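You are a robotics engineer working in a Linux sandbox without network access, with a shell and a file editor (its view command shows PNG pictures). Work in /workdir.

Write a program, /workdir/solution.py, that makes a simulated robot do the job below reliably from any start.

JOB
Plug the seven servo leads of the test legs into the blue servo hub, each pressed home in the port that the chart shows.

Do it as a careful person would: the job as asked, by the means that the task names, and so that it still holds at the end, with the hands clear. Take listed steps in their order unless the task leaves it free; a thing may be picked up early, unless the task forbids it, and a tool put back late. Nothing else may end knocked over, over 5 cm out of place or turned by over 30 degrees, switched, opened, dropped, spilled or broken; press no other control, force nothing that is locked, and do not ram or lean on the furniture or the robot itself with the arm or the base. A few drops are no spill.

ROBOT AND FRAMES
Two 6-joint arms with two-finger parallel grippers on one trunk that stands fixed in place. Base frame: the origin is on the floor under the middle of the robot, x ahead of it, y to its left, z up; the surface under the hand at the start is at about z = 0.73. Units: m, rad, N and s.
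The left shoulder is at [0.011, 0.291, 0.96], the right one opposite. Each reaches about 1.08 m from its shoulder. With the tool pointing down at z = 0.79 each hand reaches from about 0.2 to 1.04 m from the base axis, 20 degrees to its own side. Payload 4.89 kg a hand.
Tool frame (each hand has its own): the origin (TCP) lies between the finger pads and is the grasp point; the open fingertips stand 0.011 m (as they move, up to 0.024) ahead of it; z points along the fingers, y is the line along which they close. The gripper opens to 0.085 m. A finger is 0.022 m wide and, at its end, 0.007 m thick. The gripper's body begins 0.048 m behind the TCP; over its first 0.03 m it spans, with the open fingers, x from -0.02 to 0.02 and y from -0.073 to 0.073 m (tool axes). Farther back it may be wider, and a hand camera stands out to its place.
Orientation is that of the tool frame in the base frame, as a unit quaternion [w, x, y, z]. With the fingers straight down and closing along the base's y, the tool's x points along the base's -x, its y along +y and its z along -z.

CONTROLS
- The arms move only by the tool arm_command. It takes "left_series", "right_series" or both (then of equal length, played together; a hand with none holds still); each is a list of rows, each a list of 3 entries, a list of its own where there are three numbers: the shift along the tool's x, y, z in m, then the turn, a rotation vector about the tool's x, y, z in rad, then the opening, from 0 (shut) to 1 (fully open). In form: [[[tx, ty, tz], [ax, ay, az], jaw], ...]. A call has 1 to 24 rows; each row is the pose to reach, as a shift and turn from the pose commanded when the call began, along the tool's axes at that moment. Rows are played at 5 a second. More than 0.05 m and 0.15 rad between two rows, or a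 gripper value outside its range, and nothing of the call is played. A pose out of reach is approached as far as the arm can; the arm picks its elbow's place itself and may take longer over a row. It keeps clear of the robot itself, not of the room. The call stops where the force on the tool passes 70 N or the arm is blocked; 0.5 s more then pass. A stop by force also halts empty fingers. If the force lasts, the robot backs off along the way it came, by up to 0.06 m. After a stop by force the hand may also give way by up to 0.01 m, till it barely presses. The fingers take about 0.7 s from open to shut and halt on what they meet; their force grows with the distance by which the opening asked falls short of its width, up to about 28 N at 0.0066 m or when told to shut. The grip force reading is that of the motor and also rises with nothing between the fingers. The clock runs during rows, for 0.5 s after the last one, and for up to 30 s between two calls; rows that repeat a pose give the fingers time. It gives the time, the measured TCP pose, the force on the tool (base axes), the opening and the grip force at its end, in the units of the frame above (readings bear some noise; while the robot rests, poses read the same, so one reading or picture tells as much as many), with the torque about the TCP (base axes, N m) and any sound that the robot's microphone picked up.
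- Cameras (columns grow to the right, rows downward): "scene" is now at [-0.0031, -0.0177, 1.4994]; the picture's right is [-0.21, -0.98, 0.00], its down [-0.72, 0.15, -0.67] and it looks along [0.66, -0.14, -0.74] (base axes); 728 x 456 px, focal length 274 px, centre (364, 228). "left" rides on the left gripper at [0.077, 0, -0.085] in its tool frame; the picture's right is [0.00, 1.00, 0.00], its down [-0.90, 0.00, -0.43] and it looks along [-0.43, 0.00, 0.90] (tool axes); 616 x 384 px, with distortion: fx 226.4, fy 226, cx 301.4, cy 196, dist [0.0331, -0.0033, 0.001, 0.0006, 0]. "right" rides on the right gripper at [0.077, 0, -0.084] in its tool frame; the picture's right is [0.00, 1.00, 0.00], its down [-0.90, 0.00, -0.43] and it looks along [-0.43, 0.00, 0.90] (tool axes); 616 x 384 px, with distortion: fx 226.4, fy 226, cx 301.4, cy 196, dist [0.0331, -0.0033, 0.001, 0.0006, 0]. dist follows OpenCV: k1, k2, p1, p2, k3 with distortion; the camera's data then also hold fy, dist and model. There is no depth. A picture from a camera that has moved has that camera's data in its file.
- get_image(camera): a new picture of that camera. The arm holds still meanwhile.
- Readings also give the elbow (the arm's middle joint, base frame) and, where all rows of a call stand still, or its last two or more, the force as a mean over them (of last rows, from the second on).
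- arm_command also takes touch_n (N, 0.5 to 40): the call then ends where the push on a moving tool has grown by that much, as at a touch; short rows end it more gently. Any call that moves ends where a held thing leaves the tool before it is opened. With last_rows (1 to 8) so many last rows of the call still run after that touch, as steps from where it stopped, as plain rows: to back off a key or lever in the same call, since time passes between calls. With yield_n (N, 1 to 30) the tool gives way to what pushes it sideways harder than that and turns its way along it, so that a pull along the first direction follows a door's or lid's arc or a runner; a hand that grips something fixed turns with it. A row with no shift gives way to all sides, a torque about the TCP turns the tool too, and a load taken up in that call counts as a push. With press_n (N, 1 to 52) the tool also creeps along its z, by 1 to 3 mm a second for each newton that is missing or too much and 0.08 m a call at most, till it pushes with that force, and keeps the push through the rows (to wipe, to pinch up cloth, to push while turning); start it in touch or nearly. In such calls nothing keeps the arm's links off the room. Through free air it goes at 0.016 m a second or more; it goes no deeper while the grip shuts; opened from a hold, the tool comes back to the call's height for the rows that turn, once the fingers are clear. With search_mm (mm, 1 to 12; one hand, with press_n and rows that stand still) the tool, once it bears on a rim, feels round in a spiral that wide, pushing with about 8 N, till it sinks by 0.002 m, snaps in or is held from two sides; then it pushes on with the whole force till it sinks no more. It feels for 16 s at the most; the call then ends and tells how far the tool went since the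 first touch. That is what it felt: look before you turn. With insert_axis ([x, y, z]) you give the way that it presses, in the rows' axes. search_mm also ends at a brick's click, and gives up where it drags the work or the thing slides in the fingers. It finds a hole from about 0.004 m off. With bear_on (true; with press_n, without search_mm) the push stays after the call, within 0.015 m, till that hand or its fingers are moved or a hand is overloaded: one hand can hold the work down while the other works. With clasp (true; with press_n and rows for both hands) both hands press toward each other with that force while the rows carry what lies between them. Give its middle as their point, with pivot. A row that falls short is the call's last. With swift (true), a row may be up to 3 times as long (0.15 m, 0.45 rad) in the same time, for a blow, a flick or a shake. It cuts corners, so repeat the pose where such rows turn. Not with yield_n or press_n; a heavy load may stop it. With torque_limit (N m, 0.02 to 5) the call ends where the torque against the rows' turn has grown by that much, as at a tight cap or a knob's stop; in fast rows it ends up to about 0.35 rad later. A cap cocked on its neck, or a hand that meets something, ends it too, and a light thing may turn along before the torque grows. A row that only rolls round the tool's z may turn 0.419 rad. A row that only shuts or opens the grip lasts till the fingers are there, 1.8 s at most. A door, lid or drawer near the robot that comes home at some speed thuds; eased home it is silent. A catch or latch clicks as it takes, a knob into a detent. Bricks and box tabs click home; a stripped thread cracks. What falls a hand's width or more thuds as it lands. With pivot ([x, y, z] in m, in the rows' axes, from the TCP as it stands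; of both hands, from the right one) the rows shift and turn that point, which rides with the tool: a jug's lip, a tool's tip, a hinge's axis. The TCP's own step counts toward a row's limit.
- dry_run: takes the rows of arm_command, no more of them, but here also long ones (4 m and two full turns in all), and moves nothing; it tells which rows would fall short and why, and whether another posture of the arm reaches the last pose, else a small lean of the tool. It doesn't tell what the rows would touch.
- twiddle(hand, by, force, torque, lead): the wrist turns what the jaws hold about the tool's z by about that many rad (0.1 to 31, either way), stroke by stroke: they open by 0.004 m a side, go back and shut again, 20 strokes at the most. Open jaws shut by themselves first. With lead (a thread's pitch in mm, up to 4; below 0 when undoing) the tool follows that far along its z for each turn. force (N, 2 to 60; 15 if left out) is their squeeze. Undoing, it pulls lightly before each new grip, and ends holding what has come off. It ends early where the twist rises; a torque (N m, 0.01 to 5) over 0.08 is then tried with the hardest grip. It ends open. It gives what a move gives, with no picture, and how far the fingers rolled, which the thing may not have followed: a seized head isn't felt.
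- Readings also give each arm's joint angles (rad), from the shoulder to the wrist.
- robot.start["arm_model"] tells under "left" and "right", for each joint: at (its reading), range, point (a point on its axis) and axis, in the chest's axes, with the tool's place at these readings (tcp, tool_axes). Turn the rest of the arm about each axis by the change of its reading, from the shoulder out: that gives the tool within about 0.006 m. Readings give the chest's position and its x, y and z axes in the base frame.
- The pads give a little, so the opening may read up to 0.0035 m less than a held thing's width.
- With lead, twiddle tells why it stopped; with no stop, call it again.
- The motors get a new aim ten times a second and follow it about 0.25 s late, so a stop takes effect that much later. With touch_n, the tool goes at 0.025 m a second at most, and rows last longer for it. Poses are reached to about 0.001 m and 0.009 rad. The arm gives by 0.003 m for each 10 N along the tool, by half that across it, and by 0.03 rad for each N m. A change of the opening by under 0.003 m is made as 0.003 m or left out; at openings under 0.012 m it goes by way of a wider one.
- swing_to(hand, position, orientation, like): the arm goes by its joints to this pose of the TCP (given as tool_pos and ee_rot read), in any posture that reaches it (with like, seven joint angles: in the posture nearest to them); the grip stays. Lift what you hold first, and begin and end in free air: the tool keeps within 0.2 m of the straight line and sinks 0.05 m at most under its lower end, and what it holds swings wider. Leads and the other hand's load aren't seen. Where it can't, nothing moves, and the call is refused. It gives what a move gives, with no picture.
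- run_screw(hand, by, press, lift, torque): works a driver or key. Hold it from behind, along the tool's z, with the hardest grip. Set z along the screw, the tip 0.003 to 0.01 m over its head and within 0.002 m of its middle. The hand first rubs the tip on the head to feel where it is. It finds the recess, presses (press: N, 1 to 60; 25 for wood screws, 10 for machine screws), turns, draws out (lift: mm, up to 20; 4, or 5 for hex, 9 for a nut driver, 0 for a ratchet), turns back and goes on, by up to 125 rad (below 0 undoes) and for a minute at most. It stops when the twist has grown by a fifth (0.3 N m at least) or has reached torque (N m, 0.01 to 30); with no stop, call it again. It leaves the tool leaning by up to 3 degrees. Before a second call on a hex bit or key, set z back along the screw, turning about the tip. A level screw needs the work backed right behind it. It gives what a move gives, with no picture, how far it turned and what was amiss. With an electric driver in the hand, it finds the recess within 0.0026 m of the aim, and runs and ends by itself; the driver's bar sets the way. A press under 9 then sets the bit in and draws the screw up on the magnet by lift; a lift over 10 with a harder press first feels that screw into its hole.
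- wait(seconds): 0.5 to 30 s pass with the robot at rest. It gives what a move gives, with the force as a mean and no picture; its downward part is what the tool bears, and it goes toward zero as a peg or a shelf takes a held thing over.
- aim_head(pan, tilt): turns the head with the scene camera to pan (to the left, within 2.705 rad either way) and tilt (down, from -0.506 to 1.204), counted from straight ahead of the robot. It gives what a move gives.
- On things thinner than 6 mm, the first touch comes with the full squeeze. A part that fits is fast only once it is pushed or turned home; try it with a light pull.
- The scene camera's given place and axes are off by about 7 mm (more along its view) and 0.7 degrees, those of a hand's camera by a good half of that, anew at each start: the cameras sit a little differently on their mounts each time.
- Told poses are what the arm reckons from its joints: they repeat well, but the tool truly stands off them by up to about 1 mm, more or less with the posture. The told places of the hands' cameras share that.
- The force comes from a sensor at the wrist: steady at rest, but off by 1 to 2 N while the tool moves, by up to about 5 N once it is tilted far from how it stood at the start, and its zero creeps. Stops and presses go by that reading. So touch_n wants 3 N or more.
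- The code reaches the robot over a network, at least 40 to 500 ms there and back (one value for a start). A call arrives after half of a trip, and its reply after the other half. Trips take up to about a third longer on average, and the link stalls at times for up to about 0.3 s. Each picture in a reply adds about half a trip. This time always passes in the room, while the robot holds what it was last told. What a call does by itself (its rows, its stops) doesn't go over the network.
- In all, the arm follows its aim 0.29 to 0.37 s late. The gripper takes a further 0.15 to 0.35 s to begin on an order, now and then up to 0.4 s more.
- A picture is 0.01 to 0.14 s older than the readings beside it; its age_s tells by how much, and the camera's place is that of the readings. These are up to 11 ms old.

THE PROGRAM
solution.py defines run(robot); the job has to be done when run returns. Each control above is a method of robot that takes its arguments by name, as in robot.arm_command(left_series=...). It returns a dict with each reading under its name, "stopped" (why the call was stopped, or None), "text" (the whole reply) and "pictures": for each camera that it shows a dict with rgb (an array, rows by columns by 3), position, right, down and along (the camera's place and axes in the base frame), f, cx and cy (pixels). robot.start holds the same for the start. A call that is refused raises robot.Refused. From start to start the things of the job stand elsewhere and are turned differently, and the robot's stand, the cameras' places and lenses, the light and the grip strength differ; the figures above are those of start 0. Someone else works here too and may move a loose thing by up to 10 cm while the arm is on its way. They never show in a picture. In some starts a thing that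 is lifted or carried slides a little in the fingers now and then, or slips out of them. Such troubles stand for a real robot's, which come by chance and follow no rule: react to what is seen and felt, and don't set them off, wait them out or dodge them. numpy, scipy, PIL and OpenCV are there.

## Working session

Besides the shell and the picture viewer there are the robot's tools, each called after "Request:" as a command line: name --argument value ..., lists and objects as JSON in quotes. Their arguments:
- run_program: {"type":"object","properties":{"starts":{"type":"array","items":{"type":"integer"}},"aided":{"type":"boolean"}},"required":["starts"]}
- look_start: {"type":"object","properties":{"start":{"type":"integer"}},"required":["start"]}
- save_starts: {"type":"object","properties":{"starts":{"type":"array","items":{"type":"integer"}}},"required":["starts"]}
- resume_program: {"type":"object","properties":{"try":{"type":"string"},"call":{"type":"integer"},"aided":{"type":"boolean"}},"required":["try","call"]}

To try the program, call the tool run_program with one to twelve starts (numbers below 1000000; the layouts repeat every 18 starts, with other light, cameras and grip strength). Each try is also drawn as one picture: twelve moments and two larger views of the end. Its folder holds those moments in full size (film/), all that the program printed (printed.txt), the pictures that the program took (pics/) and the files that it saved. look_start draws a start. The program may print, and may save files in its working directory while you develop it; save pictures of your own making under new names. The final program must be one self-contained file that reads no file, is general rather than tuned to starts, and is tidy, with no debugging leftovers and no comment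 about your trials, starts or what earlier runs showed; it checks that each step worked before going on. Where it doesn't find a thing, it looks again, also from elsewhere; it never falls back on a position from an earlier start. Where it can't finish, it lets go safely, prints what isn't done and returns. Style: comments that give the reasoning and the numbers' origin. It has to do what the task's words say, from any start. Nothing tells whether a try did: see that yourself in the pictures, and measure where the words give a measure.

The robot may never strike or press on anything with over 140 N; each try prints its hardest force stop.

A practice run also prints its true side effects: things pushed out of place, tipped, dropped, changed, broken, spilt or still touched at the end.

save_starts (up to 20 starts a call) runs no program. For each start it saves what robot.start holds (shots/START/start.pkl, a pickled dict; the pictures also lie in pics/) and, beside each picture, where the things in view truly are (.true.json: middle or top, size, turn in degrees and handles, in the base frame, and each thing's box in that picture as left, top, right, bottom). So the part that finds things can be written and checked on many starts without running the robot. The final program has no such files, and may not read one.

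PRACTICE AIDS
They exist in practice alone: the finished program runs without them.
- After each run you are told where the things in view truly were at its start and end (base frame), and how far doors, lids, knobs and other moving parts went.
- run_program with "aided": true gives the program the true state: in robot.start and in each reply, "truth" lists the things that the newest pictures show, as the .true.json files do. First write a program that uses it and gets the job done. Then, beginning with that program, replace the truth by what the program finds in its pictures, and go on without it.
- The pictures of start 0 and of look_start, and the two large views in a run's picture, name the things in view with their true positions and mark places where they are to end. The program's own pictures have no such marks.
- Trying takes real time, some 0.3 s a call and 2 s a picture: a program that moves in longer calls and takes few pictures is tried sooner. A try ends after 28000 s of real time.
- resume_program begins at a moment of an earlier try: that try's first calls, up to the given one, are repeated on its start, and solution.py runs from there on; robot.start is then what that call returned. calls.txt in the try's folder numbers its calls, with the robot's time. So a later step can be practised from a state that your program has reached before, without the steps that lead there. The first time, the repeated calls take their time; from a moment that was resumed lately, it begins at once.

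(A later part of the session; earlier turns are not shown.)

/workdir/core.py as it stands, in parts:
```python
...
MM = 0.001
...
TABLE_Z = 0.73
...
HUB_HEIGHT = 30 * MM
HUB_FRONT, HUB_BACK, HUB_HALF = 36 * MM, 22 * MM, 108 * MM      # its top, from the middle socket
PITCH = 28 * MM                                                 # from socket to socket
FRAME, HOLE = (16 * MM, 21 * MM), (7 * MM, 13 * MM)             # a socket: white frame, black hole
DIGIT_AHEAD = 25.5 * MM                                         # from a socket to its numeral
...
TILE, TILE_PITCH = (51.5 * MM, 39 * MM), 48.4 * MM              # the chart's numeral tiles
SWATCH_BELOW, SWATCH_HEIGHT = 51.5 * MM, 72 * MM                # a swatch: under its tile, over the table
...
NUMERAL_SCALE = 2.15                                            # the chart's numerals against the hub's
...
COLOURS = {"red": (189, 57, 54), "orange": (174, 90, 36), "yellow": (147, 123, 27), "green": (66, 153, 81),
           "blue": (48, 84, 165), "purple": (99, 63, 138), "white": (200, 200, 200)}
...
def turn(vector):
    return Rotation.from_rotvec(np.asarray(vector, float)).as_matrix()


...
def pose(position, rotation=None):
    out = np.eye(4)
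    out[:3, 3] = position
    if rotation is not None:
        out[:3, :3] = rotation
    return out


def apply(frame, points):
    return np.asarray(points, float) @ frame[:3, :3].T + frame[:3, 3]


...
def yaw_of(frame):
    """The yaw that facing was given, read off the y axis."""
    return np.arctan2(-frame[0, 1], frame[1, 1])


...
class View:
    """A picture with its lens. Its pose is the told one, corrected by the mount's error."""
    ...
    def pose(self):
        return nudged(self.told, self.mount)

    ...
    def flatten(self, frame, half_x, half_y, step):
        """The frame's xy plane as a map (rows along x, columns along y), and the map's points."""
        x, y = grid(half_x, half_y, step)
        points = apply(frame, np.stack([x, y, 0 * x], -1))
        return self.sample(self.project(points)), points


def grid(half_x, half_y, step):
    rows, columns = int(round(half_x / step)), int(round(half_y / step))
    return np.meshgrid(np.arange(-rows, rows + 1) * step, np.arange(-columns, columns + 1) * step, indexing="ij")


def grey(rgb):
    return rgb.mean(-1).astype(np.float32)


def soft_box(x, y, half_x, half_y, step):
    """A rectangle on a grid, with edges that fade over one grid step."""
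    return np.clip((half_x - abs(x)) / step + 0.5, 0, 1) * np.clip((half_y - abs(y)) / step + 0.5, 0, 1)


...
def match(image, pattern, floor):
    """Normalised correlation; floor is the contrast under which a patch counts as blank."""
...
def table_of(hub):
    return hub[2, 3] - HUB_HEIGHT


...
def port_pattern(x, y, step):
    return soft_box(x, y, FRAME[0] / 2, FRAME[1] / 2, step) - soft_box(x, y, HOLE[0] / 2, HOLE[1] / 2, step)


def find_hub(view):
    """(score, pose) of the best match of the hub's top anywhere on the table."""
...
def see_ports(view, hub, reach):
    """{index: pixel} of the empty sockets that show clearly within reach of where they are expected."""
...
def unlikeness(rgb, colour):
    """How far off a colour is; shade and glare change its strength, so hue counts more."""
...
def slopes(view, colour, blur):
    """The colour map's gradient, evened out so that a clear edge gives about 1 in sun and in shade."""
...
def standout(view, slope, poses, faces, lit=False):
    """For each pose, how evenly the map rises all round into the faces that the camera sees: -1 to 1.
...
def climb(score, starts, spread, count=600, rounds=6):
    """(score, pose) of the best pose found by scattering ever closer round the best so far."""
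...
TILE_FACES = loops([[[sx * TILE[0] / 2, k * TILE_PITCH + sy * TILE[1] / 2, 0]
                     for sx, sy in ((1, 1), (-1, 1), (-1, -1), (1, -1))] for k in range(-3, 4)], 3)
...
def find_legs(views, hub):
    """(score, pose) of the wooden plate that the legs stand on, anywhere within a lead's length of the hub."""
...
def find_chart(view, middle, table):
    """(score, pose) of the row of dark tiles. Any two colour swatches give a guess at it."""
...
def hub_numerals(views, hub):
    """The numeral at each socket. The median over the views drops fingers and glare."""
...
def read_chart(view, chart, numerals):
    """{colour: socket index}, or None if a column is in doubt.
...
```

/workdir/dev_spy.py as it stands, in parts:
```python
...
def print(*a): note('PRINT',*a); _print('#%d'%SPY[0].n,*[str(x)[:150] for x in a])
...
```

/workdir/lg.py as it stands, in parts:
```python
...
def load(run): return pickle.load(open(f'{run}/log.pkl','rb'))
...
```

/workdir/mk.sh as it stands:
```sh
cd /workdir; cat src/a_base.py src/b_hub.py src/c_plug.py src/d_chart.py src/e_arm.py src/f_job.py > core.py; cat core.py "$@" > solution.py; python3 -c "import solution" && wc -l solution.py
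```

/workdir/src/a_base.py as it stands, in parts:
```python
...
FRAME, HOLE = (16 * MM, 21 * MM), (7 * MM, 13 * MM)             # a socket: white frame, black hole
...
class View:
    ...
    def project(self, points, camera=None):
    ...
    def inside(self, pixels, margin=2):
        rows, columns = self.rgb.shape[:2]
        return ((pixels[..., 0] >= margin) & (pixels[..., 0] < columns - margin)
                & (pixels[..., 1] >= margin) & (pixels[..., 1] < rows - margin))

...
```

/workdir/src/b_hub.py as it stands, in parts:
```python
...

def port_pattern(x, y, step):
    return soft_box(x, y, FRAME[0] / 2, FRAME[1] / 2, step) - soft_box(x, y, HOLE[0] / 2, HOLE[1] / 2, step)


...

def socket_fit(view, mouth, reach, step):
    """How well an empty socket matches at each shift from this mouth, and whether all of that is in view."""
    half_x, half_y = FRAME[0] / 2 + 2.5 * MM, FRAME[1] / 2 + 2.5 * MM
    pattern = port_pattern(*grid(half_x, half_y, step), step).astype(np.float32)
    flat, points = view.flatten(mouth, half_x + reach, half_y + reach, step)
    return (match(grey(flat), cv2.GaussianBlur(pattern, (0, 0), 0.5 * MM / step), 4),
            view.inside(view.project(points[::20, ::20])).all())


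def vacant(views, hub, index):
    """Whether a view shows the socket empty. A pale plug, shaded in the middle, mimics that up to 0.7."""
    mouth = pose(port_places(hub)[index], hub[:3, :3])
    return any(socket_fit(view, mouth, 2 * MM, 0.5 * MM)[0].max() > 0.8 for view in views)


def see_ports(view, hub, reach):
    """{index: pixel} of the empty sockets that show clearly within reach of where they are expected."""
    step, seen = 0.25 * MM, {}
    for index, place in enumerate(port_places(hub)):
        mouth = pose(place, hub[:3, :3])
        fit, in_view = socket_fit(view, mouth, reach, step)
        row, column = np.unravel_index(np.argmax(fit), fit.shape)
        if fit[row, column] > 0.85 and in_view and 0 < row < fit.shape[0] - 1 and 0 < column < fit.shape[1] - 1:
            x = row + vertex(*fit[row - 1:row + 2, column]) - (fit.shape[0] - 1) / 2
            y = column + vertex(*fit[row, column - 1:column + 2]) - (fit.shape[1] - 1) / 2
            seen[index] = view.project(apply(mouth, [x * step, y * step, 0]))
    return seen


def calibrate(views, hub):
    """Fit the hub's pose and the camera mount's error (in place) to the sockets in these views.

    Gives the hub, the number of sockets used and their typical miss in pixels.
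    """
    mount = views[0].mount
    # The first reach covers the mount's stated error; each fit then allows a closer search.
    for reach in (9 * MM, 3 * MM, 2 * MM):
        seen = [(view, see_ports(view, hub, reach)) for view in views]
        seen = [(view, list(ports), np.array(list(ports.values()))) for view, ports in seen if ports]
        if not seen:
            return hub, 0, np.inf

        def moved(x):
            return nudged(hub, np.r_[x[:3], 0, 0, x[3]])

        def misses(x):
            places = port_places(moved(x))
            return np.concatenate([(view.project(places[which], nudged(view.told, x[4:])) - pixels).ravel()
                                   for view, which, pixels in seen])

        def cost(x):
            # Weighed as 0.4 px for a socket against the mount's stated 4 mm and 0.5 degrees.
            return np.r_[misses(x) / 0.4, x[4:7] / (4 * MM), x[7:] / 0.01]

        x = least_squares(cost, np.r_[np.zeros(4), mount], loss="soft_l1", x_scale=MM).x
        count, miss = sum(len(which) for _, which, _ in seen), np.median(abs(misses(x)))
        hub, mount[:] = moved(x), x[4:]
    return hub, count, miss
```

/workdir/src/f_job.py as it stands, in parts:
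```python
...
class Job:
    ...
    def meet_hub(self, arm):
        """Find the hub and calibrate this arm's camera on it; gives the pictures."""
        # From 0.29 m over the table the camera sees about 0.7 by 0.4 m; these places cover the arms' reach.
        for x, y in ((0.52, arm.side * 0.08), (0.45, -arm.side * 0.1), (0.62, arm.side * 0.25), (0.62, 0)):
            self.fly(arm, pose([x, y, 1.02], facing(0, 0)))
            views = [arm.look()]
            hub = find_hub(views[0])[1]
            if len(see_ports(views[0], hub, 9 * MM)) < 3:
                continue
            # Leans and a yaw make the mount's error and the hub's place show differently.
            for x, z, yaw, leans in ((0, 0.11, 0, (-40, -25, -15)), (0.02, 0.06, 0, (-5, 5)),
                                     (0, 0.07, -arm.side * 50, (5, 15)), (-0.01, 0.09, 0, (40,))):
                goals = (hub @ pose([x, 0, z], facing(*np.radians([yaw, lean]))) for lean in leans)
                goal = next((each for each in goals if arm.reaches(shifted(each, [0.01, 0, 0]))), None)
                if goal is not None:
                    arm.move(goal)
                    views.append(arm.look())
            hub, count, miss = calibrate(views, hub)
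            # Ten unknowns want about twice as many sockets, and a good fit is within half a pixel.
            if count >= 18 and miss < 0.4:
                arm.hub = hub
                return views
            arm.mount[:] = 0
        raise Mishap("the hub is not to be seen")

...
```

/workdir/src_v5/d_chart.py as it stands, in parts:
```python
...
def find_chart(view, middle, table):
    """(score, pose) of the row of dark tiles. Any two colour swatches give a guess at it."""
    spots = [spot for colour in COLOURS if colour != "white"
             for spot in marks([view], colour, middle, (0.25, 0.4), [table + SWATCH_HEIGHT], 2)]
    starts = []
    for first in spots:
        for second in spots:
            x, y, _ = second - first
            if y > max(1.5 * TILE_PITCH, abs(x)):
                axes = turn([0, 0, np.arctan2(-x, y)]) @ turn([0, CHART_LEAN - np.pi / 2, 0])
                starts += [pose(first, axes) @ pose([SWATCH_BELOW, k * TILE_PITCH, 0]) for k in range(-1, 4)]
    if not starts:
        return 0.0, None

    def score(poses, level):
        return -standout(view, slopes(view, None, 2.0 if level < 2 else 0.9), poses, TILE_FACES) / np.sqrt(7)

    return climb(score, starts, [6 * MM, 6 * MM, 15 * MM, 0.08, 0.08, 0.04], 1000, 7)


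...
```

View /workdir/v/a.png

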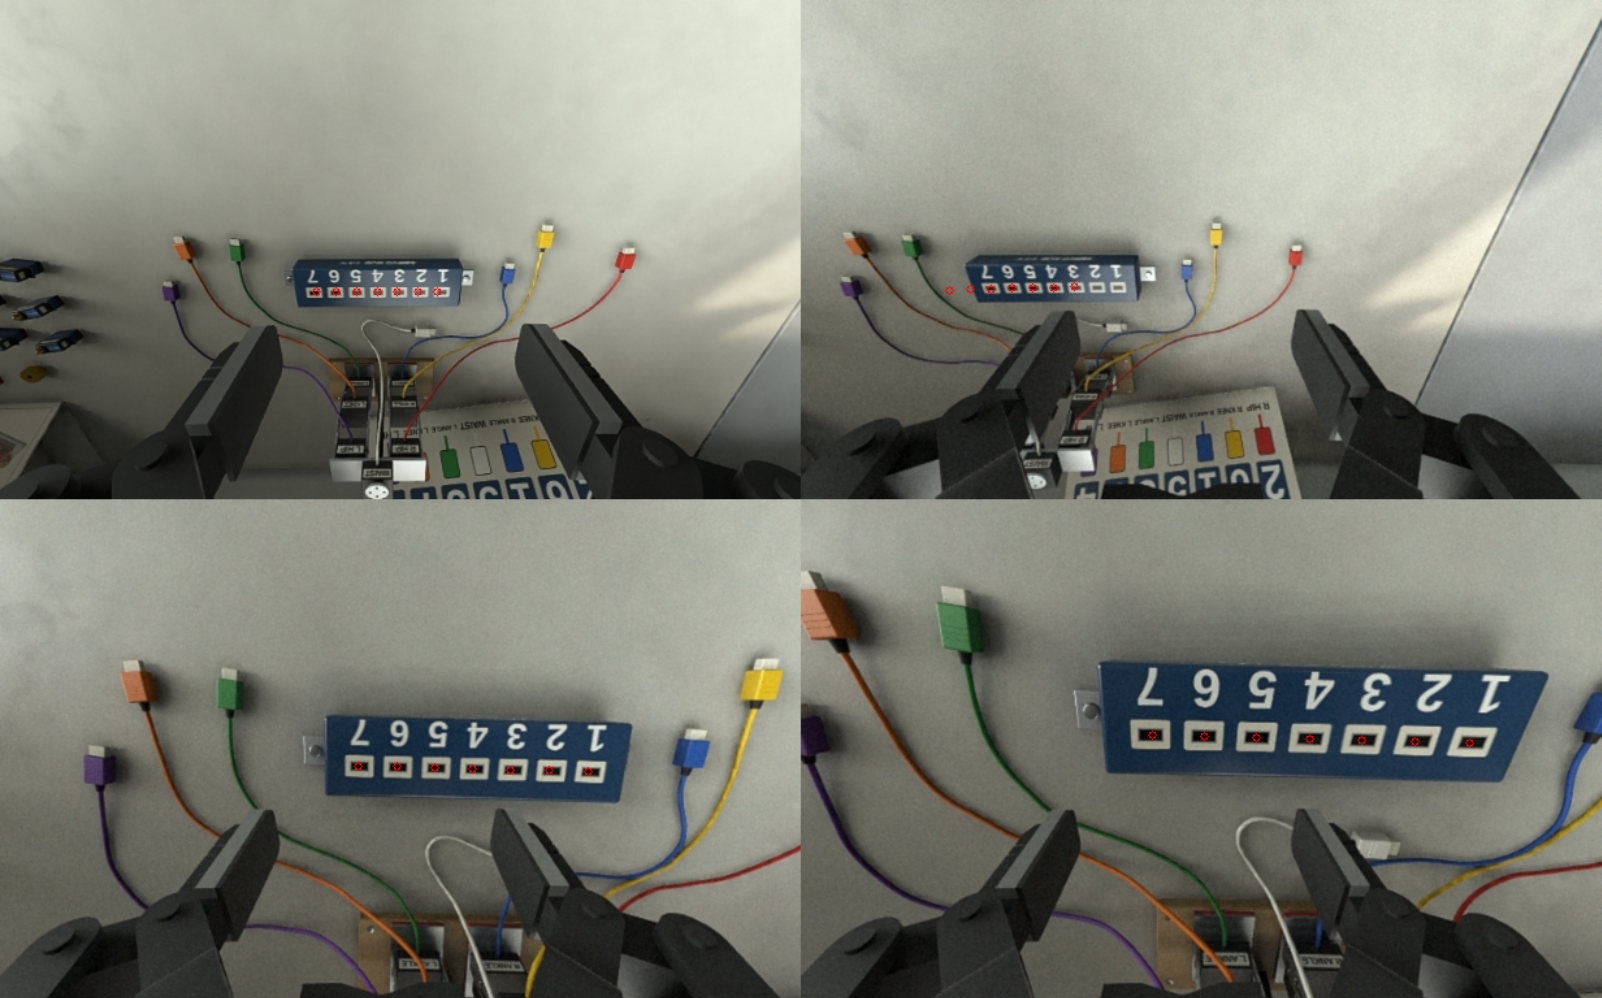

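```bash
cd /workdir && nproc && cat > t42.py <<'E'
import json,sys,glob,numpy as np,cv2,os
from PIL import Image
from multiprocessing import Pool
from core import *
cv2.setNumThreads(1)
def pic(f):
    d=json.load(open(f[:-4]+'.json')); d['rgb']=np.array(Image.open(f).convert('RGB')); return d
def firsts():
    seen={}
    for r in sorted(glob.glob('runs/*')):
        st=r.split('start')[-1]
        for f in sorted(glob.glob(r+'/pics/0[0-3]*_*.json')):
            if 'scene' in f or 'true' in f: continue
            d=json.load(open(f)); p=d['position']
            if abs(p[0]-0.443)<0.003 and abs(abs(p[1])-0.08)<0.003 and abs(p[2]-1.105)<0.004:
                seen[st,f.split('_')[-1]]=f[:-5]+'.png'
    return seen
def one(f):
    v=View(pic(f),np.zeros(6))
    r=find_hub(v)
    s,hub=r if isinstance(r,tuple) else (0,r)
    return f,s,hub[:3,3],np.degrees(yaw_of(hub)),list(see_ports(v,hub,9*MM))
if __name__=='__main__':
    fs=list(firsts().values()); print(len(fs))
    with Pool(8) as P: R=P.map(one,fs)
    R.sort(key=lambda r:(len(r[4]),r[1]))
    for r in R[:int(sys.argv[1])]: print(r[0],round(r[1],2),r[2].round(3),round(r[3],1),r[4])
    print(np.percentile([r[1] for r in R],[0,5,25,50,100]))
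E
time python3 t42.py 25
```

```text
2
119
runs/019_start17/pics/005_right.png 0.38 [0.896 0.008 0.76 ] 1.5 []
runs/019_start15/pics/005_right.png 0.4 [0.916 0.058 0.76 ] -0.0 []
runs/026_start41/pics/005_right.png 0.4 [0.907 0.036 0.76 ] -1.5 []
runs/037_start49/pics/023_left.png 0.53 [ 0.66  -0.164  0.76 ] 1.5 [0, 1, 2, 3, 4]
runs/019_start11/pics/023_left.png 0.65 [ 0.552 -0.048  0.76 ] -0.0 [0, 1, 2, 3, 4, 5]
runs/037_start49/pics/005_right.png 0.34 [ 0.664 -0.1    0.76 ] -0.0 [0, 1, 2, 3, 4, 5, 6]
runs/020_start13/pics/005_right.png 0.39 [ 0.658 -0.102  0.76 ] -0.0 [0, 1, 2, 3, 4, 5, 6]
runs/037_start59/pics/005_right.png 0.41 [0.606 0.002 0.76 ] -0.0 [0, 1, 2, 3, 4, 5, 6]
runs/032_start23/pics/005_right.png 0.42 [ 0.604 -0.004  0.76 ] -0.0 [0, 1, 2, 3, 4, 5, 6]
runs/026_start41/pics/028_left.png 0.43 [0.606 0.002 0.76 ] -0.0 [0, 1, 2, 3, 4, 5, 6]
runs/032_start30/pics/005_right.png 0.44 [ 0.606 -0.006  0.76 ] -0.0 [0, 1, 2, 3, 4, 5, 6]
runs/019_start15/pics/026_left.png 0.44 [0.604 0.004 0.76 ] -0.0 [0, 1, 2, 3, 4, 5, 6]
runs/037_start50/pics/005_right.png 0.45 [ 0.608 -0.056  0.76 ] -0.0 [0, 1, 2, 3, 4, 5, 6]
runs/032_start23/pics/023_left.png 0.45 [0.606 0.    0.76 ] -0.0 [0, 1, 2, 3, 4, 5, 6]
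runs/037_start59/pics/023_left.png 0.46 [0.606 0.    0.76 ] -0.0 [0, 1, 2, 3, 4, 5, 6]
runs/032_start18/pics/005_right.png 0.46 [ 0.61  -0.154  0.76 ] -0.0 [0, 1, 2, 3, 4, 5, 6]
runs/020_start10/pics/005_right.png 0.46 [ 0.608 -0.096  0.76 ] -0.0 [0, 1, 2, 3, 4, 5, 6]
runs/020_start5/pics/023_left.png 0.47 [0.61 0.   0.76] -0.0 [0, 1, 2, 3, 4, 5, 6]
runs/032_start22/pics/024_left.png 0.48 [ 0.604 -0.104  0.76 ] -0.0 [0, 1, 2, 3, 4, 5, 6]
runs/026_start46/pics/005_right.png 0.48 [ 0.602 -0.098  0.76 ] -0.0 [0, 1, 2, 3, 4, 5, 6]
runs/020_start0/pics/005_right.png 0.49 [ 0.604 -0.152  0.76 ] -0.0 [0, 1, 2, 3, 4, 5, 6]
runs/020_start6/pics/023_left.png 0.5 [0.6  0.05 0.76] -0.0 [0, 1, 2, 3, 4, 5, 6]
runs/026_start47/pics/005_right.png 0.5 [ 0.555 -0.051  0.76 ] -1.5 [0, 1, 2, 3, 4, 5, 6]
runs/024_start33/pics/005_right.png 0.51 [ 0.61  -0.002  0.76 ] -0.0 [0, 1, 2, 3, 4, 5, 6]
runs/026_start36/pics/005_right.png 0.51 [ 0.606 -0.144  0.76 ] -0.0 [0, 1, 2, 3, 4, 5, 6]
[0.33743995 0.41646261 0.54660481 0.60974318 0.80358666]
real	0m35.916s
user	1m8.546s
sys	0m1.016s
```

```bash
cd /workdir && cat > t43.py <<'E'
import t42,sys,numpy as np,cv2
from core import *
from multiprocessing import Pool
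def fh(view,scales):
    step = 2 * MM
    flat, points = view.flatten(pose([0.6, 0, TABLE_Z + HUB_HEIGHT]), 0.4, 0.6, step)
    flat = np.sqrt(np.maximum(grey(flat), 0))
    x, y = grid(HUB_FRONT + 2 * MM, HUB_HALF + 6 * MM, step / 2)
    pattern = 0.6 * (1 - soft_box(x + (HUB_FRONT - HUB_BACK) / 2, y, (HUB_FRONT + HUB_BACK) / 2, HUB_HALF, step))
    for k in range(-3, 4):
        pattern += port_pattern(x, y - k * PITCH, step)
        pattern += 0.5 * soft_box(x + DIGIT_AHEAD, y - k * PITCH, 9 * MM, 6 * MM, step)
    pattern = cv2.GaussianBlur(pattern.astype(np.float32), (0, 0), 1.5)[::2, ::2]
    middle = (np.array(flat.shape[::-1]) - 1) / 2
    out=[]
    for sc in scales:
      best = (-1.0, None)
      for degrees in np.arange(-6, 6.1, 1.5):
        spin = cv2.getRotationMatrix2D(tuple(middle), -degrees, sc)
        fit = match(cv2.warpAffine(flat, spin, flat.shape[::-1]), pattern, 0.3)
        _, score, _, corner = cv2.minMaxLoc(fit)
        if score > best[0]:
            column, row = np.array(corner) + (np.array(pattern.shape[::-1]) - 1) / 2 - middle
            axes = turn([0, 0, np.radians(degrees)])
            best = (score, pose(points.mean((0, 1)) + axes @ [row * step, column * step, 0]/sc, axes))
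      out.append(best)
    return out
S=(0.92,0.94,0.96,0.98,1,1.02,1.04,1.06,1.08)
def one(f):
    v=View(t42.pic(f),np.zeros(6)); o=fh(v,S)
    return f,[round(q[0],2) for q in o],max(o,key=lambda q:q[0])[1][:3,3].round(3)
if __name__=='__main__':
    fs=list(t42.firsts().values())
    with Pool(2) as P: R=P.map(one,fs)
    R.sort(key=lambda r:r[1][4])
    for r in R[:22]: print(*r)
    print(np.bincount([np.argmax(r[1]) for r in R])); print(np.percentile([max(r[1]) for r in R],[0,5,25,50,100]))
E
time python3 t43.py
```

```text
runs/037_start49/pics/005_right.png [0.43, 0.44, 0.45, 0.4, 0.34, 0.35, 0.36, 0.36, 0.39] [ 0.665 -0.1    0.76 ]
runs/019_start17/pics/005_right.png [0.43, 0.41, 0.38, 0.37, 0.38, 0.39, 0.39, 0.41, 0.41] [ 0.172 -0.422  0.76 ]
runs/020_start13/pics/005_right.png [0.43, 0.41, 0.38, 0.35, 0.39, 0.39, 0.39, 0.4, 0.41] [ 0.172 -0.422  0.76 ]
runs/019_start15/pics/005_right.png [0.43, 0.43, 0.47, 0.44, 0.4, 0.41, 0.41, 0.42, 0.41] [0.608 0.    0.76 ]
runs/026_start41/pics/005_right.png [0.43, 0.41, 0.4, 0.41, 0.4, 0.4, 0.4, 0.41, 0.41] [ 0.172 -0.422  0.76 ]
runs/037_start59/pics/005_right.png [0.43, 0.41, 0.4, 0.42, 0.41, 0.41, 0.42, 0.42, 0.43] [0.578 0.002 0.76 ]
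runs/032_start23/pics/005_right.png [0.43, 0.41, 0.38, 0.4, 0.42, 0.43, 0.43, 0.43, 0.43] [ 0.172 -0.422  0.76 ]
runs/026_start41/pics/028_left.png [0.43, 0.41, 0.38, 0.4, 0.43, 0.43, 0.41, 0.41, 0.43] [0.606 0.002 0.76 ]
runs/019_start15/pics/026_left.png [0.43, 0.41, 0.38, 0.4, 0.44, 0.49, 0.47, 0.41, 0.39] [0.604 0.004 0.76 ]
runs/032_start30/pics/005_right.png [0.43, 0.41, 0.38, 0.38, 0.44, 0.48, 0.47, 0.42, 0.43] [ 0.606 -0.006  0.76 ]
runs/032_start23/pics/023_left.png [0.43, 0.41, 0.4, 0.41, 0.45, 0.45, 0.44, 0.42, 0.43] [0.606 0.    0.76 ]
runs/037_start50/pics/005_right.png [0.43, 0.41, 0.42, 0.45, 0.45, 0.43, 0.43, 0.44, 0.44] [ 0.608 -0.057  0.76 ]
runs/020_start10/pics/005_right.png [0.43, 0.41, 0.45, 0.48, 0.46, 0.44, 0.45, 0.45, 0.44] [ 0.608 -0.096  0.76 ]
runs/032_start18/pics/005_right.png [0.44, 0.5, 0.53, 0.51, 0.46, 0.43, 0.4, 0.39, 0.39] [ 0.61  -0.154  0.76 ]
runs/037_start59/pics/023_left.png [0.43, 0.46, 0.5, 0.5, 0.46, 0.43, 0.44, 0.44, 0.44] [0.606 0.    0.76 ]
runs/020_start5/pics/023_left.png [0.43, 0.41, 0.42, 0.47, 0.47, 0.41, 0.39, 0.39, 0.4] [0.61 0.   0.76]
runs/032_start22/pics/024_left.png [0.43, 0.47, 0.52, 0.52, 0.48, 0.48, 0.46, 0.44, 0.4] [ 0.604 -0.104  0.76 ]
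runs/026_start46/pics/005_right.png [0.43, 0.45, 0.52, 0.54, 0.48, 0.44, 0.44, 0.44, 0.42] [ 0.602 -0.098  0.76 ]
runs/020_start0/pics/005_right.png [0.43, 0.41, 0.47, 0.5, 0.49, 0.44, 0.42, 0.38, 0.39] [ 0.604 -0.151  0.76 ]
runs/020_start6/pics/023_left.png [0.43, 0.41, 0.38, 0.44, 0.5, 0.5, 0.47, 0.42, 0.42] [0.6   0.049 0.76 ]
runs/026_start47/pics/005_right.png [0.43, 0.49, 0.56, 0.55, 0.5, 0.43, 0.41, 0.41, 0.42] [ 0.554 -0.05   0.76 ]
runs/024_start33/pics/005_right.png [0.47, 0.55, 0.59, 0.58, 0.51, 0.41, 0.37, 0.36, 0.34] [ 0.61  -0.002  0.76 ]
[ 6  0 13 44 33 23]
[0.43  0.448 0.56  0.63  0.83 ]
real	1m1.127s
user	1m59.118s
sys	0m0.769s
```

```bash
cd /workdir && cat > t43.py <<'E'
import t42,sys,numpy as np,cv2,time
from core import *
from multiprocessing import Pool
def fh(view):
    step = 1.4 * MM
    flat, points = view.flatten(pose([0.6, 0, TABLE_Z + HUB_HEIGHT]), 0.4, 0.6, step)
    flat = grey(flat)
    half_x, half_y = FRAME[0] / 2 + 2.5 * MM, FRAME[1] / 2 + 2.5 * MM
    pattern = port_pattern(*grid(half_x, half_y, step), step).astype(np.float32)
    comb=np.zeros((1,6*round(PITCH/step)+1),np.float32); comb[:,::round(PITCH/step)]=1/7
    middle = (np.array(flat.shape[::-1]) - 1) / 2
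    out=[]
    for degrees in np.arange(-30, 30.1, 2):
        spin = cv2.getRotationMatrix2D(tuple(middle), -degrees, 1)
        fit = match(cv2.warpAffine(flat, spin, flat.shape[::-1]), pattern, 4)
        fit = cv2.filter2D(cv2.GaussianBlur(cv2.dilate(fit,np.ones((3,5))),(0,0),0.7),-1,comb,borderType=cv2.BORDER_CONSTANT)
        for rep in range(3):
            _, score, _, corner = cv2.minMaxLoc(fit)
            column, row = np.array(corner) - (np.array(fit.shape[::-1]) - 1) / 2
            axes = turn([0, 0, np.radians(degrees)])
            out.append((score, pose(points.mean((0, 1)) + axes @ [row * step, column * step, 0], axes)))
            c,r=corner
            w=10 if rep==0 else 140
            fit[max(r-10,0):r+10,max(c-w,0):c+w]=-1
    out.sort(key=lambda q:-q[0]); b=out[0]
    d=lambda q:np.linalg.norm(q[1][:3,3]-b[1][:3,3])
    slip=next(q for q in out if d(q)>0.02); far=next(q for q in out if d(q)>0.2)
    return b,slip[0],far[0]
def one(f):
    v=View(t42.pic(f),np.zeros(6)); t=time.time(); b,s,fa=fh(v); t=time.time()-t
    return f,round(b[0],2),round(s,2),round(fa,2),b[1][:3,3].round(3),round(np.degrees(yaw_of(b[1])),1),len(see_ports(v,b[1],9*MM)),round(t,1)
if __name__=='__main__':
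    fs=list(t42.firsts().values())
    with Pool(2) as P: R=P.map(one,fs)
    R.sort(key=lambda r:r[1]-r[2])
    for r in R[:8]: print(*r)
    for k in (1,2,3,5,6): print(np.percentile([r[k] for r in R],[0,5,25,50,100]))
    print(np.percentile([r[1]-r[3] for r in R],[0,5,25,50,100]))
E
time python3 t43.py
```

```text
Traceback (most recent call last):
  File "/workdir/t43.py", line 35, in <module>
    R.sort(key=lambda r:r[1]-r[2])
    ~~~~~~^^^^^^^^^^^^^^^^^^^^^^^^
  File "/workdir/t43.py", line 35, in <lambda>
    R.sort(key=lambda r:r[1]-r[2])
                        ~^^^
TypeError: 'NoneType' object is not subscriptable

real	1m6.459s
user	2m0.530s
sys	0m1.323s
```

```bash
cd /workdir && sed -n 26,40p t43.py; python3 -c "
import t43,t42
fs=list(t42.firsts().values())
print(t43.one(fs[0]))"
```

```text
    d=lambda q:np.linalg.norm(q[1][:3,3]-b[1][:3,3])
    slip=next(q for q in out if d(q)>0.02); far=next(q for q in out if d(q)>0.2)
    return b,slip[0],far[0]
def one(f):
    v=View(t42.pic(f),np.zeros(6)); t=time.time(); b,s,fa=fh(v); t=time.time()-t
    return f,round(b[0],2),round(s,2),round(fa,2),b[1][:3,3].round(3),round(np.degrees(yaw_of(b[1])),1),len(see_ports(v,b[1],9*MM)),round(t,1)
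if __name__=='__main__':
    fs=list(t42.firsts().values())
    with Pool(2) as P: R=P.map(one,fs)
    R.sort(key=lambda r:r[1]-r[2])
    for r in R[:8]: print(*r)
    for k in (1,2,3,5,6): print(np.percentile([r[k] for r in R],[0,5,25,50,100]))
    print(np.percentile([r[1]-r[3] for r in R],[0,5,25,50,100]))
('runs/019_start11/pics/005_right.png', 0.88, 0.78, 0.34, array([ 0.554, -0.052,  0.76 ]), np.float64(-0.0), 7, 1.1)
```

```bash
cd /workdir && sed -i 's/slip=next(q for q in out if d(q)>0.02); far=next(q for q in out if d(q)>0.2)/slip=next((q for q in out if d(q)>0.02),[0]); far=next((q for q in out if d(q)>0.2),[0])/' t43.py && python3 t43.py
```

```text
runs/019_start11/pics/023_left.png 0.83 0.74 0.31 [ 0.552 -0.048  0.76 ] -0.0 6 1.0
runs/020_start0/pics/023_left.png 0.87 0.78 0.45 [ 0.604 -0.151  0.76 ] -0.0 7 1.0
runs/020_start3/pics/023_left.png 0.89 0.8 0.33 [ 0.557 -0.099  0.76 ] -0.0 7 1.1
runs/032_start30/pics/005_right.png 0.88 0.79 0.28 [ 0.606 -0.006  0.76 ] -0.0 7 1.1
runs/026_start45/pics/023_left.png 0.88 0.79 0.34 [ 0.604 -0.097  0.76 ] -0.0 7 1.1
runs/037_start51/pics/023_left.png 0.87 0.78 0.41 [ 0.604 -0.001  0.76 ] -0.0 7 1.1
runs/019_start11/pics/005_right.png 0.88 0.78 0.34 [ 0.554 -0.052  0.76 ] -0.0 7 1.1
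runs/024_start2/pics/005_right.png 0.87 0.77 0.31 [ 0.557 -0.147  0.76 ] -0.0 7 1.0
[0.83 0.85 0.87 0.89 0.92]
[0.73 0.74 0.76 0.77 0.81]
[0.   0.26 0.32 0.35 0.46]
[ 0. -0. -0.  0.  0.]
[6. 7. 7. 7. 7.]
[0.42  0.469 0.51  0.54  0.88 ]
```

```bash
cd /workdir && python3 - <<'E'
import re
p='src/b_hub.py'; s=open(p).read()
a=s.index('def port_pattern'); b=s.index('def vacant')
s=s[:a]+'''def socket_fit(view, mouth, reach, step):
    """How well an empty socket matches at each shift from this mouth, and whether all of that is in view."""
    half_x, half_y = FRAME[0] / 2 + 2.5 * MM, FRAME[1] / 2 + 2.5 * MM
    x, y = grid(half_x, half_y, step)
    pattern = soft_box(x, y, FRAME[0] / 2, FRAME[1] / 2, step) - soft_box(x, y, HOLE[0] / 2, HOLE[1] / 2, step)
    flat, points = view.flatten(mouth, half_x + reach, half_y + reach, step)
    return (match(grey(flat), cv2.GaussianBlur(pattern.astype(np.float32), (0, 0), 0.5 * MM / step), 4),
            view.inside(view.project(points[::20, ::20])).all())


def find_hub(view):
    """The pose at which a row of seven sockets matches best, anywhere within the arms' reach."""
    # Twenty steps from socket to socket are about a pixel each.
    step, comb = PITCH / 20, np.zeros((1, 6 * 20 + 1), np.float32)
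    comb[:, ::20] = 1
    fits = []
    for degrees in range(-30, 31, 2):
        middle = pose([0.6, 0, TABLE_Z + HUB_HEIGHT], turn([0, 0, np.radians(degrees)]))
        fit = socket_fit(view, middle, 0.45, step)[0]
        # The mount's error stretches the row by a few percent, so its ends may be two steps off.
        fit = cv2.GaussianBlur(cv2.dilate(fit, np.ones((3, 5))), (0, 0), 0.7)
        _, score, _, peak = cv2.minMaxLoc(cv2.filter2D(fit, -1, comb, borderType=cv2.BORDER_CONSTANT))
        x, y = (peak[::-1] - (np.array(fit.shape) - 1) / 2) * step
        fits.append((score, middle @ pose([x, y, 0])))
    return max(fits, key=lambda each: each[0])[1]


'''+s[b:]
s=s.replace("Gives the hub, the number of sockets used and their typical miss in pixels.","Gives the hub, the indexes of the sockets used, view after view, and their typical miss in pixels.")
s=s.replace("return hub, 0, np.inf","return hub, [], np.inf")
s=s.replace("count, miss = sum(len(which) for _, which, _ in seen), np.median(abs(misses(x)))","used, miss = [index for _, which, _ in seen for index in which], np.median(abs(misses(x)))")
s=s.replace("return hub, count, miss","return hub, used, miss")
open(p,'w').write(s)
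p='src/f_job.py'; s=open(p).read()
s=s.replace("hub = find_hub(views[0])[1]","hub = find_hub(views[0])")
s=s.replace('''            hub, count, miss = calibrate(views, hub)
            # Ten unknowns want about twice as many sockets, and a good fit is within half a pixel.
            if count >= 18 and miss < 0.4:
''','''            hub, used, miss = calibrate(views, hub)
            # Ten unknowns want about twice as many sockets, and a good fit is within half a pixel.
            # The sockets repeat: only the two at the ends tell that the fit is not whole sockets off.
            if len(used) >= 18 and miss < 0.4 and 0 in used and 6 in used:
''')
open(p,'w').write(s)
E
grep -n "calibrate(\|find_hub(\|port_pattern" src/*.py dev_*.py; sh mk.sh; time python3 t42.py 4
```

```text
src/b_hub.py:30:def find_hub(view):
src/b_hub.py:67:def calibrate(views, hub):
src/f_job.py:137:            hub = find_hub(views[0])
src/f_job.py:148:            hub, used, miss = calibrate(views, hub)
dev_aided.py:34:        TAG[0]='overview'; v=a.look(); sc,hub=find_hub(v); print('hub',sc,hub[:3,3])
dev_aided.py:38:        hub,n,miss=calibrate(views,hub); hubs[a.name]=hub
1478 solution.py
119
runs/019_start11/pics/023_left.png 0 [ 0.552 -0.048  0.76 ] -0.0 [0, 1, 2, 3, 4, 5]
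runs/019_start11/pics/005_right.png 0 [ 0.554 -0.052  0.76 ] -0.0 [0, 1, 2, 3, 4, 5, 6]
runs/020_start13/pics/005_right.png 0 [ 0.659 -0.104  0.76 ] -0.0 [0, 1, 2, 3, 4, 5, 6]
runs/020_start13/pics/023_left.png 0 [ 0.657 -0.099  0.76 ] -0.0 [0, 1, 2, 3, 4, 5, 6]
[0. 0. 0. 0. 0.]
real	1m49.228s
user	2m56.681s
sys	0m38.714s
```

```bash
cd /workdir && cat > t44.py <<'E'
import t42,sys,numpy as np,cv2,time,glob,json,pickle
from core import *
from multiprocessing import Pool
def one(f):
    run=f.rsplit('/pics',1)[0]
    fs=[g for g in sorted(glob.glob(run+'/pics/[0-9][0-9][0-9]_left.png')) if g>=f][:7]
    m=np.zeros(6); vs=[View(t42.pic(g),m) for g in fs]
    n=next((i for i,v in enumerate(vs) if i and v.told[2,3]>0.99 and v.told[0,2]>0.85),5)
    cal=vs[:n]
    hub,used,miss=calibrate(cal,find_hub(cal[0]))
    s,legs=find_legs(cal,hub); l=np.linalg.inv(hub)@legs
    num=hub_numerals(cal,hub); res=[]
    for v,y in zip(vs[n:n+1],(.28,)):
        sc,ch=find_chart(v,apply(hub,[.3,y,0]),table_of(hub))
        if ch is None: res=[0,0,0,0,False]; continue
        L=[];O=[]
        for k in range(-3,4):
            tile = ch @ pose([0, k * TILE_PITCH, 0])
            flat = grey(v.flatten(tile, 26 * MM, 21 * MM, NUMERAL_SCALE * MM / 2)[0])
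            L.append([match(flat, q, 2).max() for q in num])
            sw=np.median(v.flatten(tile @ pose([-SWATCH_BELOW, 0, 0]), 9 * MM, 6 * MM, 3 * MM)[0], (0, 1))
            O.append([unlikeness(sw, c) for c in COLOURS])
        L=np.sort(L,1);O=np.sort(O,1)
        res=[sc,L[:,-1].min(),(L[:,-1]-L[:,-2]).min(),(O[:,1]-O[:,0]).min(),read_chart(v,ch,num)=={'blue':0,'red':1,'green':2,'purple':3,'white':4,'yellow':5,'orange':6}]
    return [run,n,len(used),min(used.count(0),used.count(6)),miss,s,l[0,3],l[1,3],np.degrees(yaw_of(l))]+res
if __name__=='__main__':
    fs=[f for f in t42.firsts().values() if 'left' in f]
    with Pool(2) as P: R=P.map(one,fs)
    pickle.dump(R,open('o44.pkl','wb'))
    names='run n used ends miss legs lx ly lyaw chart like likemargin colmargin ok'.split()
    for k in range(1,len(names)): print(names[k],np.percentile([float(r[k]) for r in R],[0,5,25,50,95,100]).round(3))
    for r in R:
        if not r[-1] or r[5]<0.3 or r[12]<0.04: print(r[0],np.round(np.array(r[1:],float),2))
E
time python3 t44.py
```

```text
n [5. 5. 5. 5. 5. 5.]
used [28. 28. 32. 33. 33. 35.]
ends [3. 3. 4. 4. 5. 5.]
miss [0.026 0.034 0.044 0.056 0.087 0.093]
legs [0.27  0.276 0.308 0.325 0.36  0.386]
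lx [0.197 0.197 0.198 0.198 0.198 0.199]
ly [-0.001  0.     0.     0.001  0.001  0.001]
lyaw [-0.472 -0.441 -0.172 -0.029  0.212  0.309]
chart [0.779 0.826 0.94  0.967 1.015 1.027]
like [-0.041  0.199  0.958  0.971  0.978  0.979]
likemargin [0.005 0.073 0.12  0.127 0.153 0.16 ]
colmargin [0.045 0.068 0.077 0.08  0.083 0.083]
ok [0. 0. 1. 1. 1. 1.]
runs/019_start11 [ 5.   31.    3.    0.08  0.27  0.2   0.   -0.44  0.93  0.97  0.11  0.08
  1.  ]
runs/020_start13 [ 5.   33.    5.    0.07  0.32  0.2   0.   -0.06  0.78  0.25  0.1   0.08
  0.  ]
runs/020_start4 [ 5.   28.    3.    0.05  0.28  0.2   0.    0.07  1.03  0.95  0.15  0.08
  1.  ]
runs/019_start9 [ 5.   33.    4.    0.04  0.29  0.2   0.   -0.07  0.97  0.96  0.13  0.08
  1.  ]
runs/019_start15 [ 5.   33.    4.    0.09  0.36  0.2   0.   -0.24  0.85  0.09  0.04  0.08
  0.  ]
runs/032_start22 [ 5.00e+00  3.30e+01  4.00e+00  8.00e-02  3.00e-01  2.00e-01  0.00e+00
 -2.00e-02  1.01e+00  9.60e-01  1.40e-01  8.00e-02  1.00e+00]
runs/024_start27 [ 5.0e+00  3.3e+01  4.0e+00  5.0e-02  3.2e-01  2.0e-01  0.0e+00 -3.0e-02
  8.1e-01  3.3e-01  1.0e-01  8.0e-02  0.0e+00]
runs/032_start34 [ 5.   33.    4.    0.04  0.37  0.2   0.    0.12  0.81  0.21  0.13  0.06
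  0.  ]
runs/026_start36 [ 5.   30.    4.    0.05  0.35  0.2   0.   -0.03  0.83 -0.04  0.    0.08
  0.  ]
runs/026_start40 [ 5.   32.    4.    0.08  0.27  0.2  -0.   -0.08  1.    0.97  0.12  0.08
  1.  ]
runs/026_start45 [ 5.   28.    3.    0.05  0.27  0.2   0.    0.16  0.97  0.97  0.15  0.08
  1.  ]
runs/026_start46 [ 5.   33.    4.    0.06  0.29  0.2   0.    0.17  0.97  0.94  0.13  0.08
  1.  ]
runs/037_start50 [ 5.   33.    4.    0.04  0.3   0.2   0.   -0.19  0.98  0.97  0.15  0.08
  1.  ]
runs/037_start53 [ 5.0e+00  3.3e+01  4.0e+00  6.0e-02  3.3e-01  2.0e-01  0.0e+00 -1.4e-01
  8.6e-01  1.2e-01  2.0e-02  8.0e-02  0.0e+00]
runs/037_start58 [5.00e+00 3.10e+01 4.00e+00 3.00e-02 2.80e-01 2.00e-01 0.00e+00 1.60e-01
 1.01e+00 9.70e-01 1.50e-01 8.00e-02 1.00e+00]
real	1m36.440s
user	2m35.584s
sys	0m18.800s
```

```bash
cd /workdir && cat > t45.py <<'E'
import t42,sys,numpy as np,cv2,time,glob,json,pickle
from PIL import Image
from core import *
ims=[]
F={f.rsplit('/pics',1)[0]:f for f in t42.firsts().values() if 'left' in f}
for run in ['020_start13','019_start15','024_start27','032_start34','026_start36','037_start53']:
    f=F['runs/'+run]
    fs=[g for g in sorted(glob.glob('runs/'+run+'/pics/[0-9][0-9][0-9]_left.png')) if g>=f][:7]
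    m=np.zeros(6); vs=[View(t42.pic(g),m) for g in fs]
    hub,used,miss=calibrate(vs[:5],find_hub(vs[0]))
    v=vs[5]; sc,ch=find_chart(v,apply(hub,[.3,.28,0]),table_of(hub))
    print(run,round(sc,2),ch[:3,3].round(3),[round(float(-standout(v,slopes(v,None,.9),(ch@pose([0,k*TILE_PITCH,0]))[None],TILE_FACES)[0]/7**.5),2) for k in (-2,-1,0,1,2)])
    im=np.array(Image.open(fs[5]).convert('RGB'))[...,::-1].copy()
    for q in apply(ch,TILE_FACES): cv2.polylines(im,[(v.project(q)+.5).astype(np.int32)],True,(0,0,255),1)
    ims.append(im[60:320])
cv2.imwrite('v/a.png',np.vstack([np.hstack(ims[:2]),np.hstack(ims[2:4]),np.hstack(ims[4:])]))
E
python3 t45.py
```

```text
020_start13 0.78 [0.966 0.018 0.849] [0.54, 0.68, 0.78, 0.82, 0.71]
019_start15 0.85 [0.919 0.29  0.847] [0.63, 0.74, 0.85, 0.95, 0.8]
024_start27 0.81 [0.881 0.163 0.845] [0.55, 0.68, 0.81, 0.93, 0.77]
032_start34 0.81 [0.925 0.131 0.849] [0.56, 0.7, 0.81, 0.87, 0.75]
026_start36 0.83 [0.91  0.075 0.845] [0.5, 0.67, 0.83, 0.98, 0.82]
037_start53 0.86 [0.849 0.248 0.845] [0.58, 0.73, 0.86, 1.0, 0.86]
```

View /workdir/v/a.png

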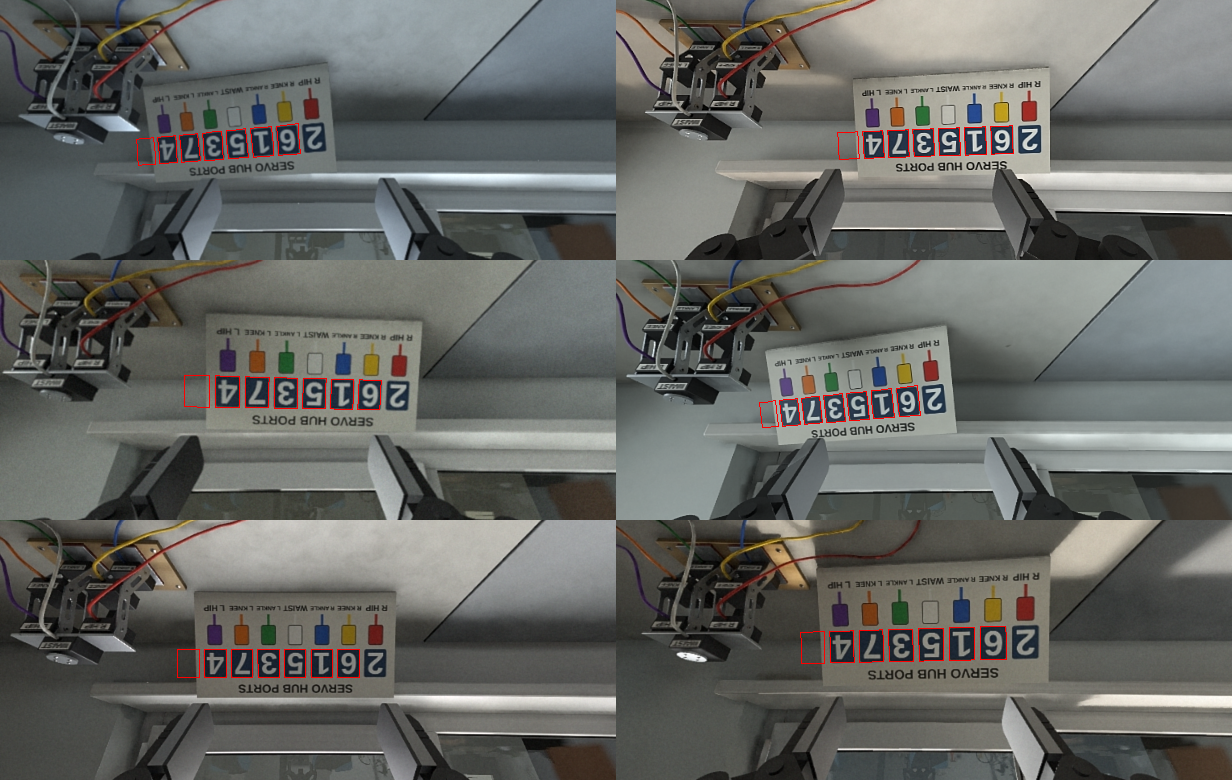

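```bash
cd /workdir && python3 - <<'E'
p='src/d_chart.py'; s=open(p).read()
old="    return climb(score, starts, [6 * MM, 6 * MM, 15 * MM, 0.08, 0.08, 0.04], 1000, 7)\n"
new='''    spread = np.array([6 * MM, 6 * MM, 15 * MM, 0.08, 0.08, 0.04])
    chart = climb(score, starts, spread, 1000, 7)[1]
    # The tiles repeat, so that fit may be whole tiles off along the row.
    fits = [climb(score, chart @ pose([0, k * TILE_PITCH, 0]), spread / 2) for k in range(-2, 3)]
    return max(fits, key=lambda fit: fit[0])
'''
assert old in s; open(p,'w').write(s.replace(old,new))
E
sh mk.sh; sed -i 's/r\[5\]<0.3 or //' t44.py; time python3 t44.py
```

```text
1482 solution.py
n [5. 5. 5. 5. 5. 5.]
used [28. 28. 32. 33. 33. 35.]
ends [3. 3. 4. 4. 5. 5.]
miss [0.026 0.034 0.044 0.056 0.087 0.093]
legs [0.27  0.276 0.308 0.325 0.36  0.386]
lx [0.197 0.197 0.198 0.198 0.198 0.199]
ly [-0.001  0.     0.     0.001  0.001  0.001]
lyaw [-0.472 -0.441 -0.172 -0.029  0.212  0.309]
chart [0.918 0.933 0.956 0.973 1.025 1.03 ]
like [0.856 0.944 0.965 0.971 0.979 0.981]
likemargin [0.106 0.11  0.124 0.135 0.16  0.169]
colmargin [0.045 0.067 0.078 0.08  0.083 0.083]
ok [1. 1. 1. 1. 1. 1.]
real	1m54.825s
user	3m6.295s
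sys	0m20.556s
```

```bash
cd /workdir && rm -rf src_v6 && cp -r src src_v6 && md5sum solution.py && awk 'length>120' solution.py | wc -l
```

```text
4b4cb295595bfde63a14b6f69ce732be  solution.py
0
```

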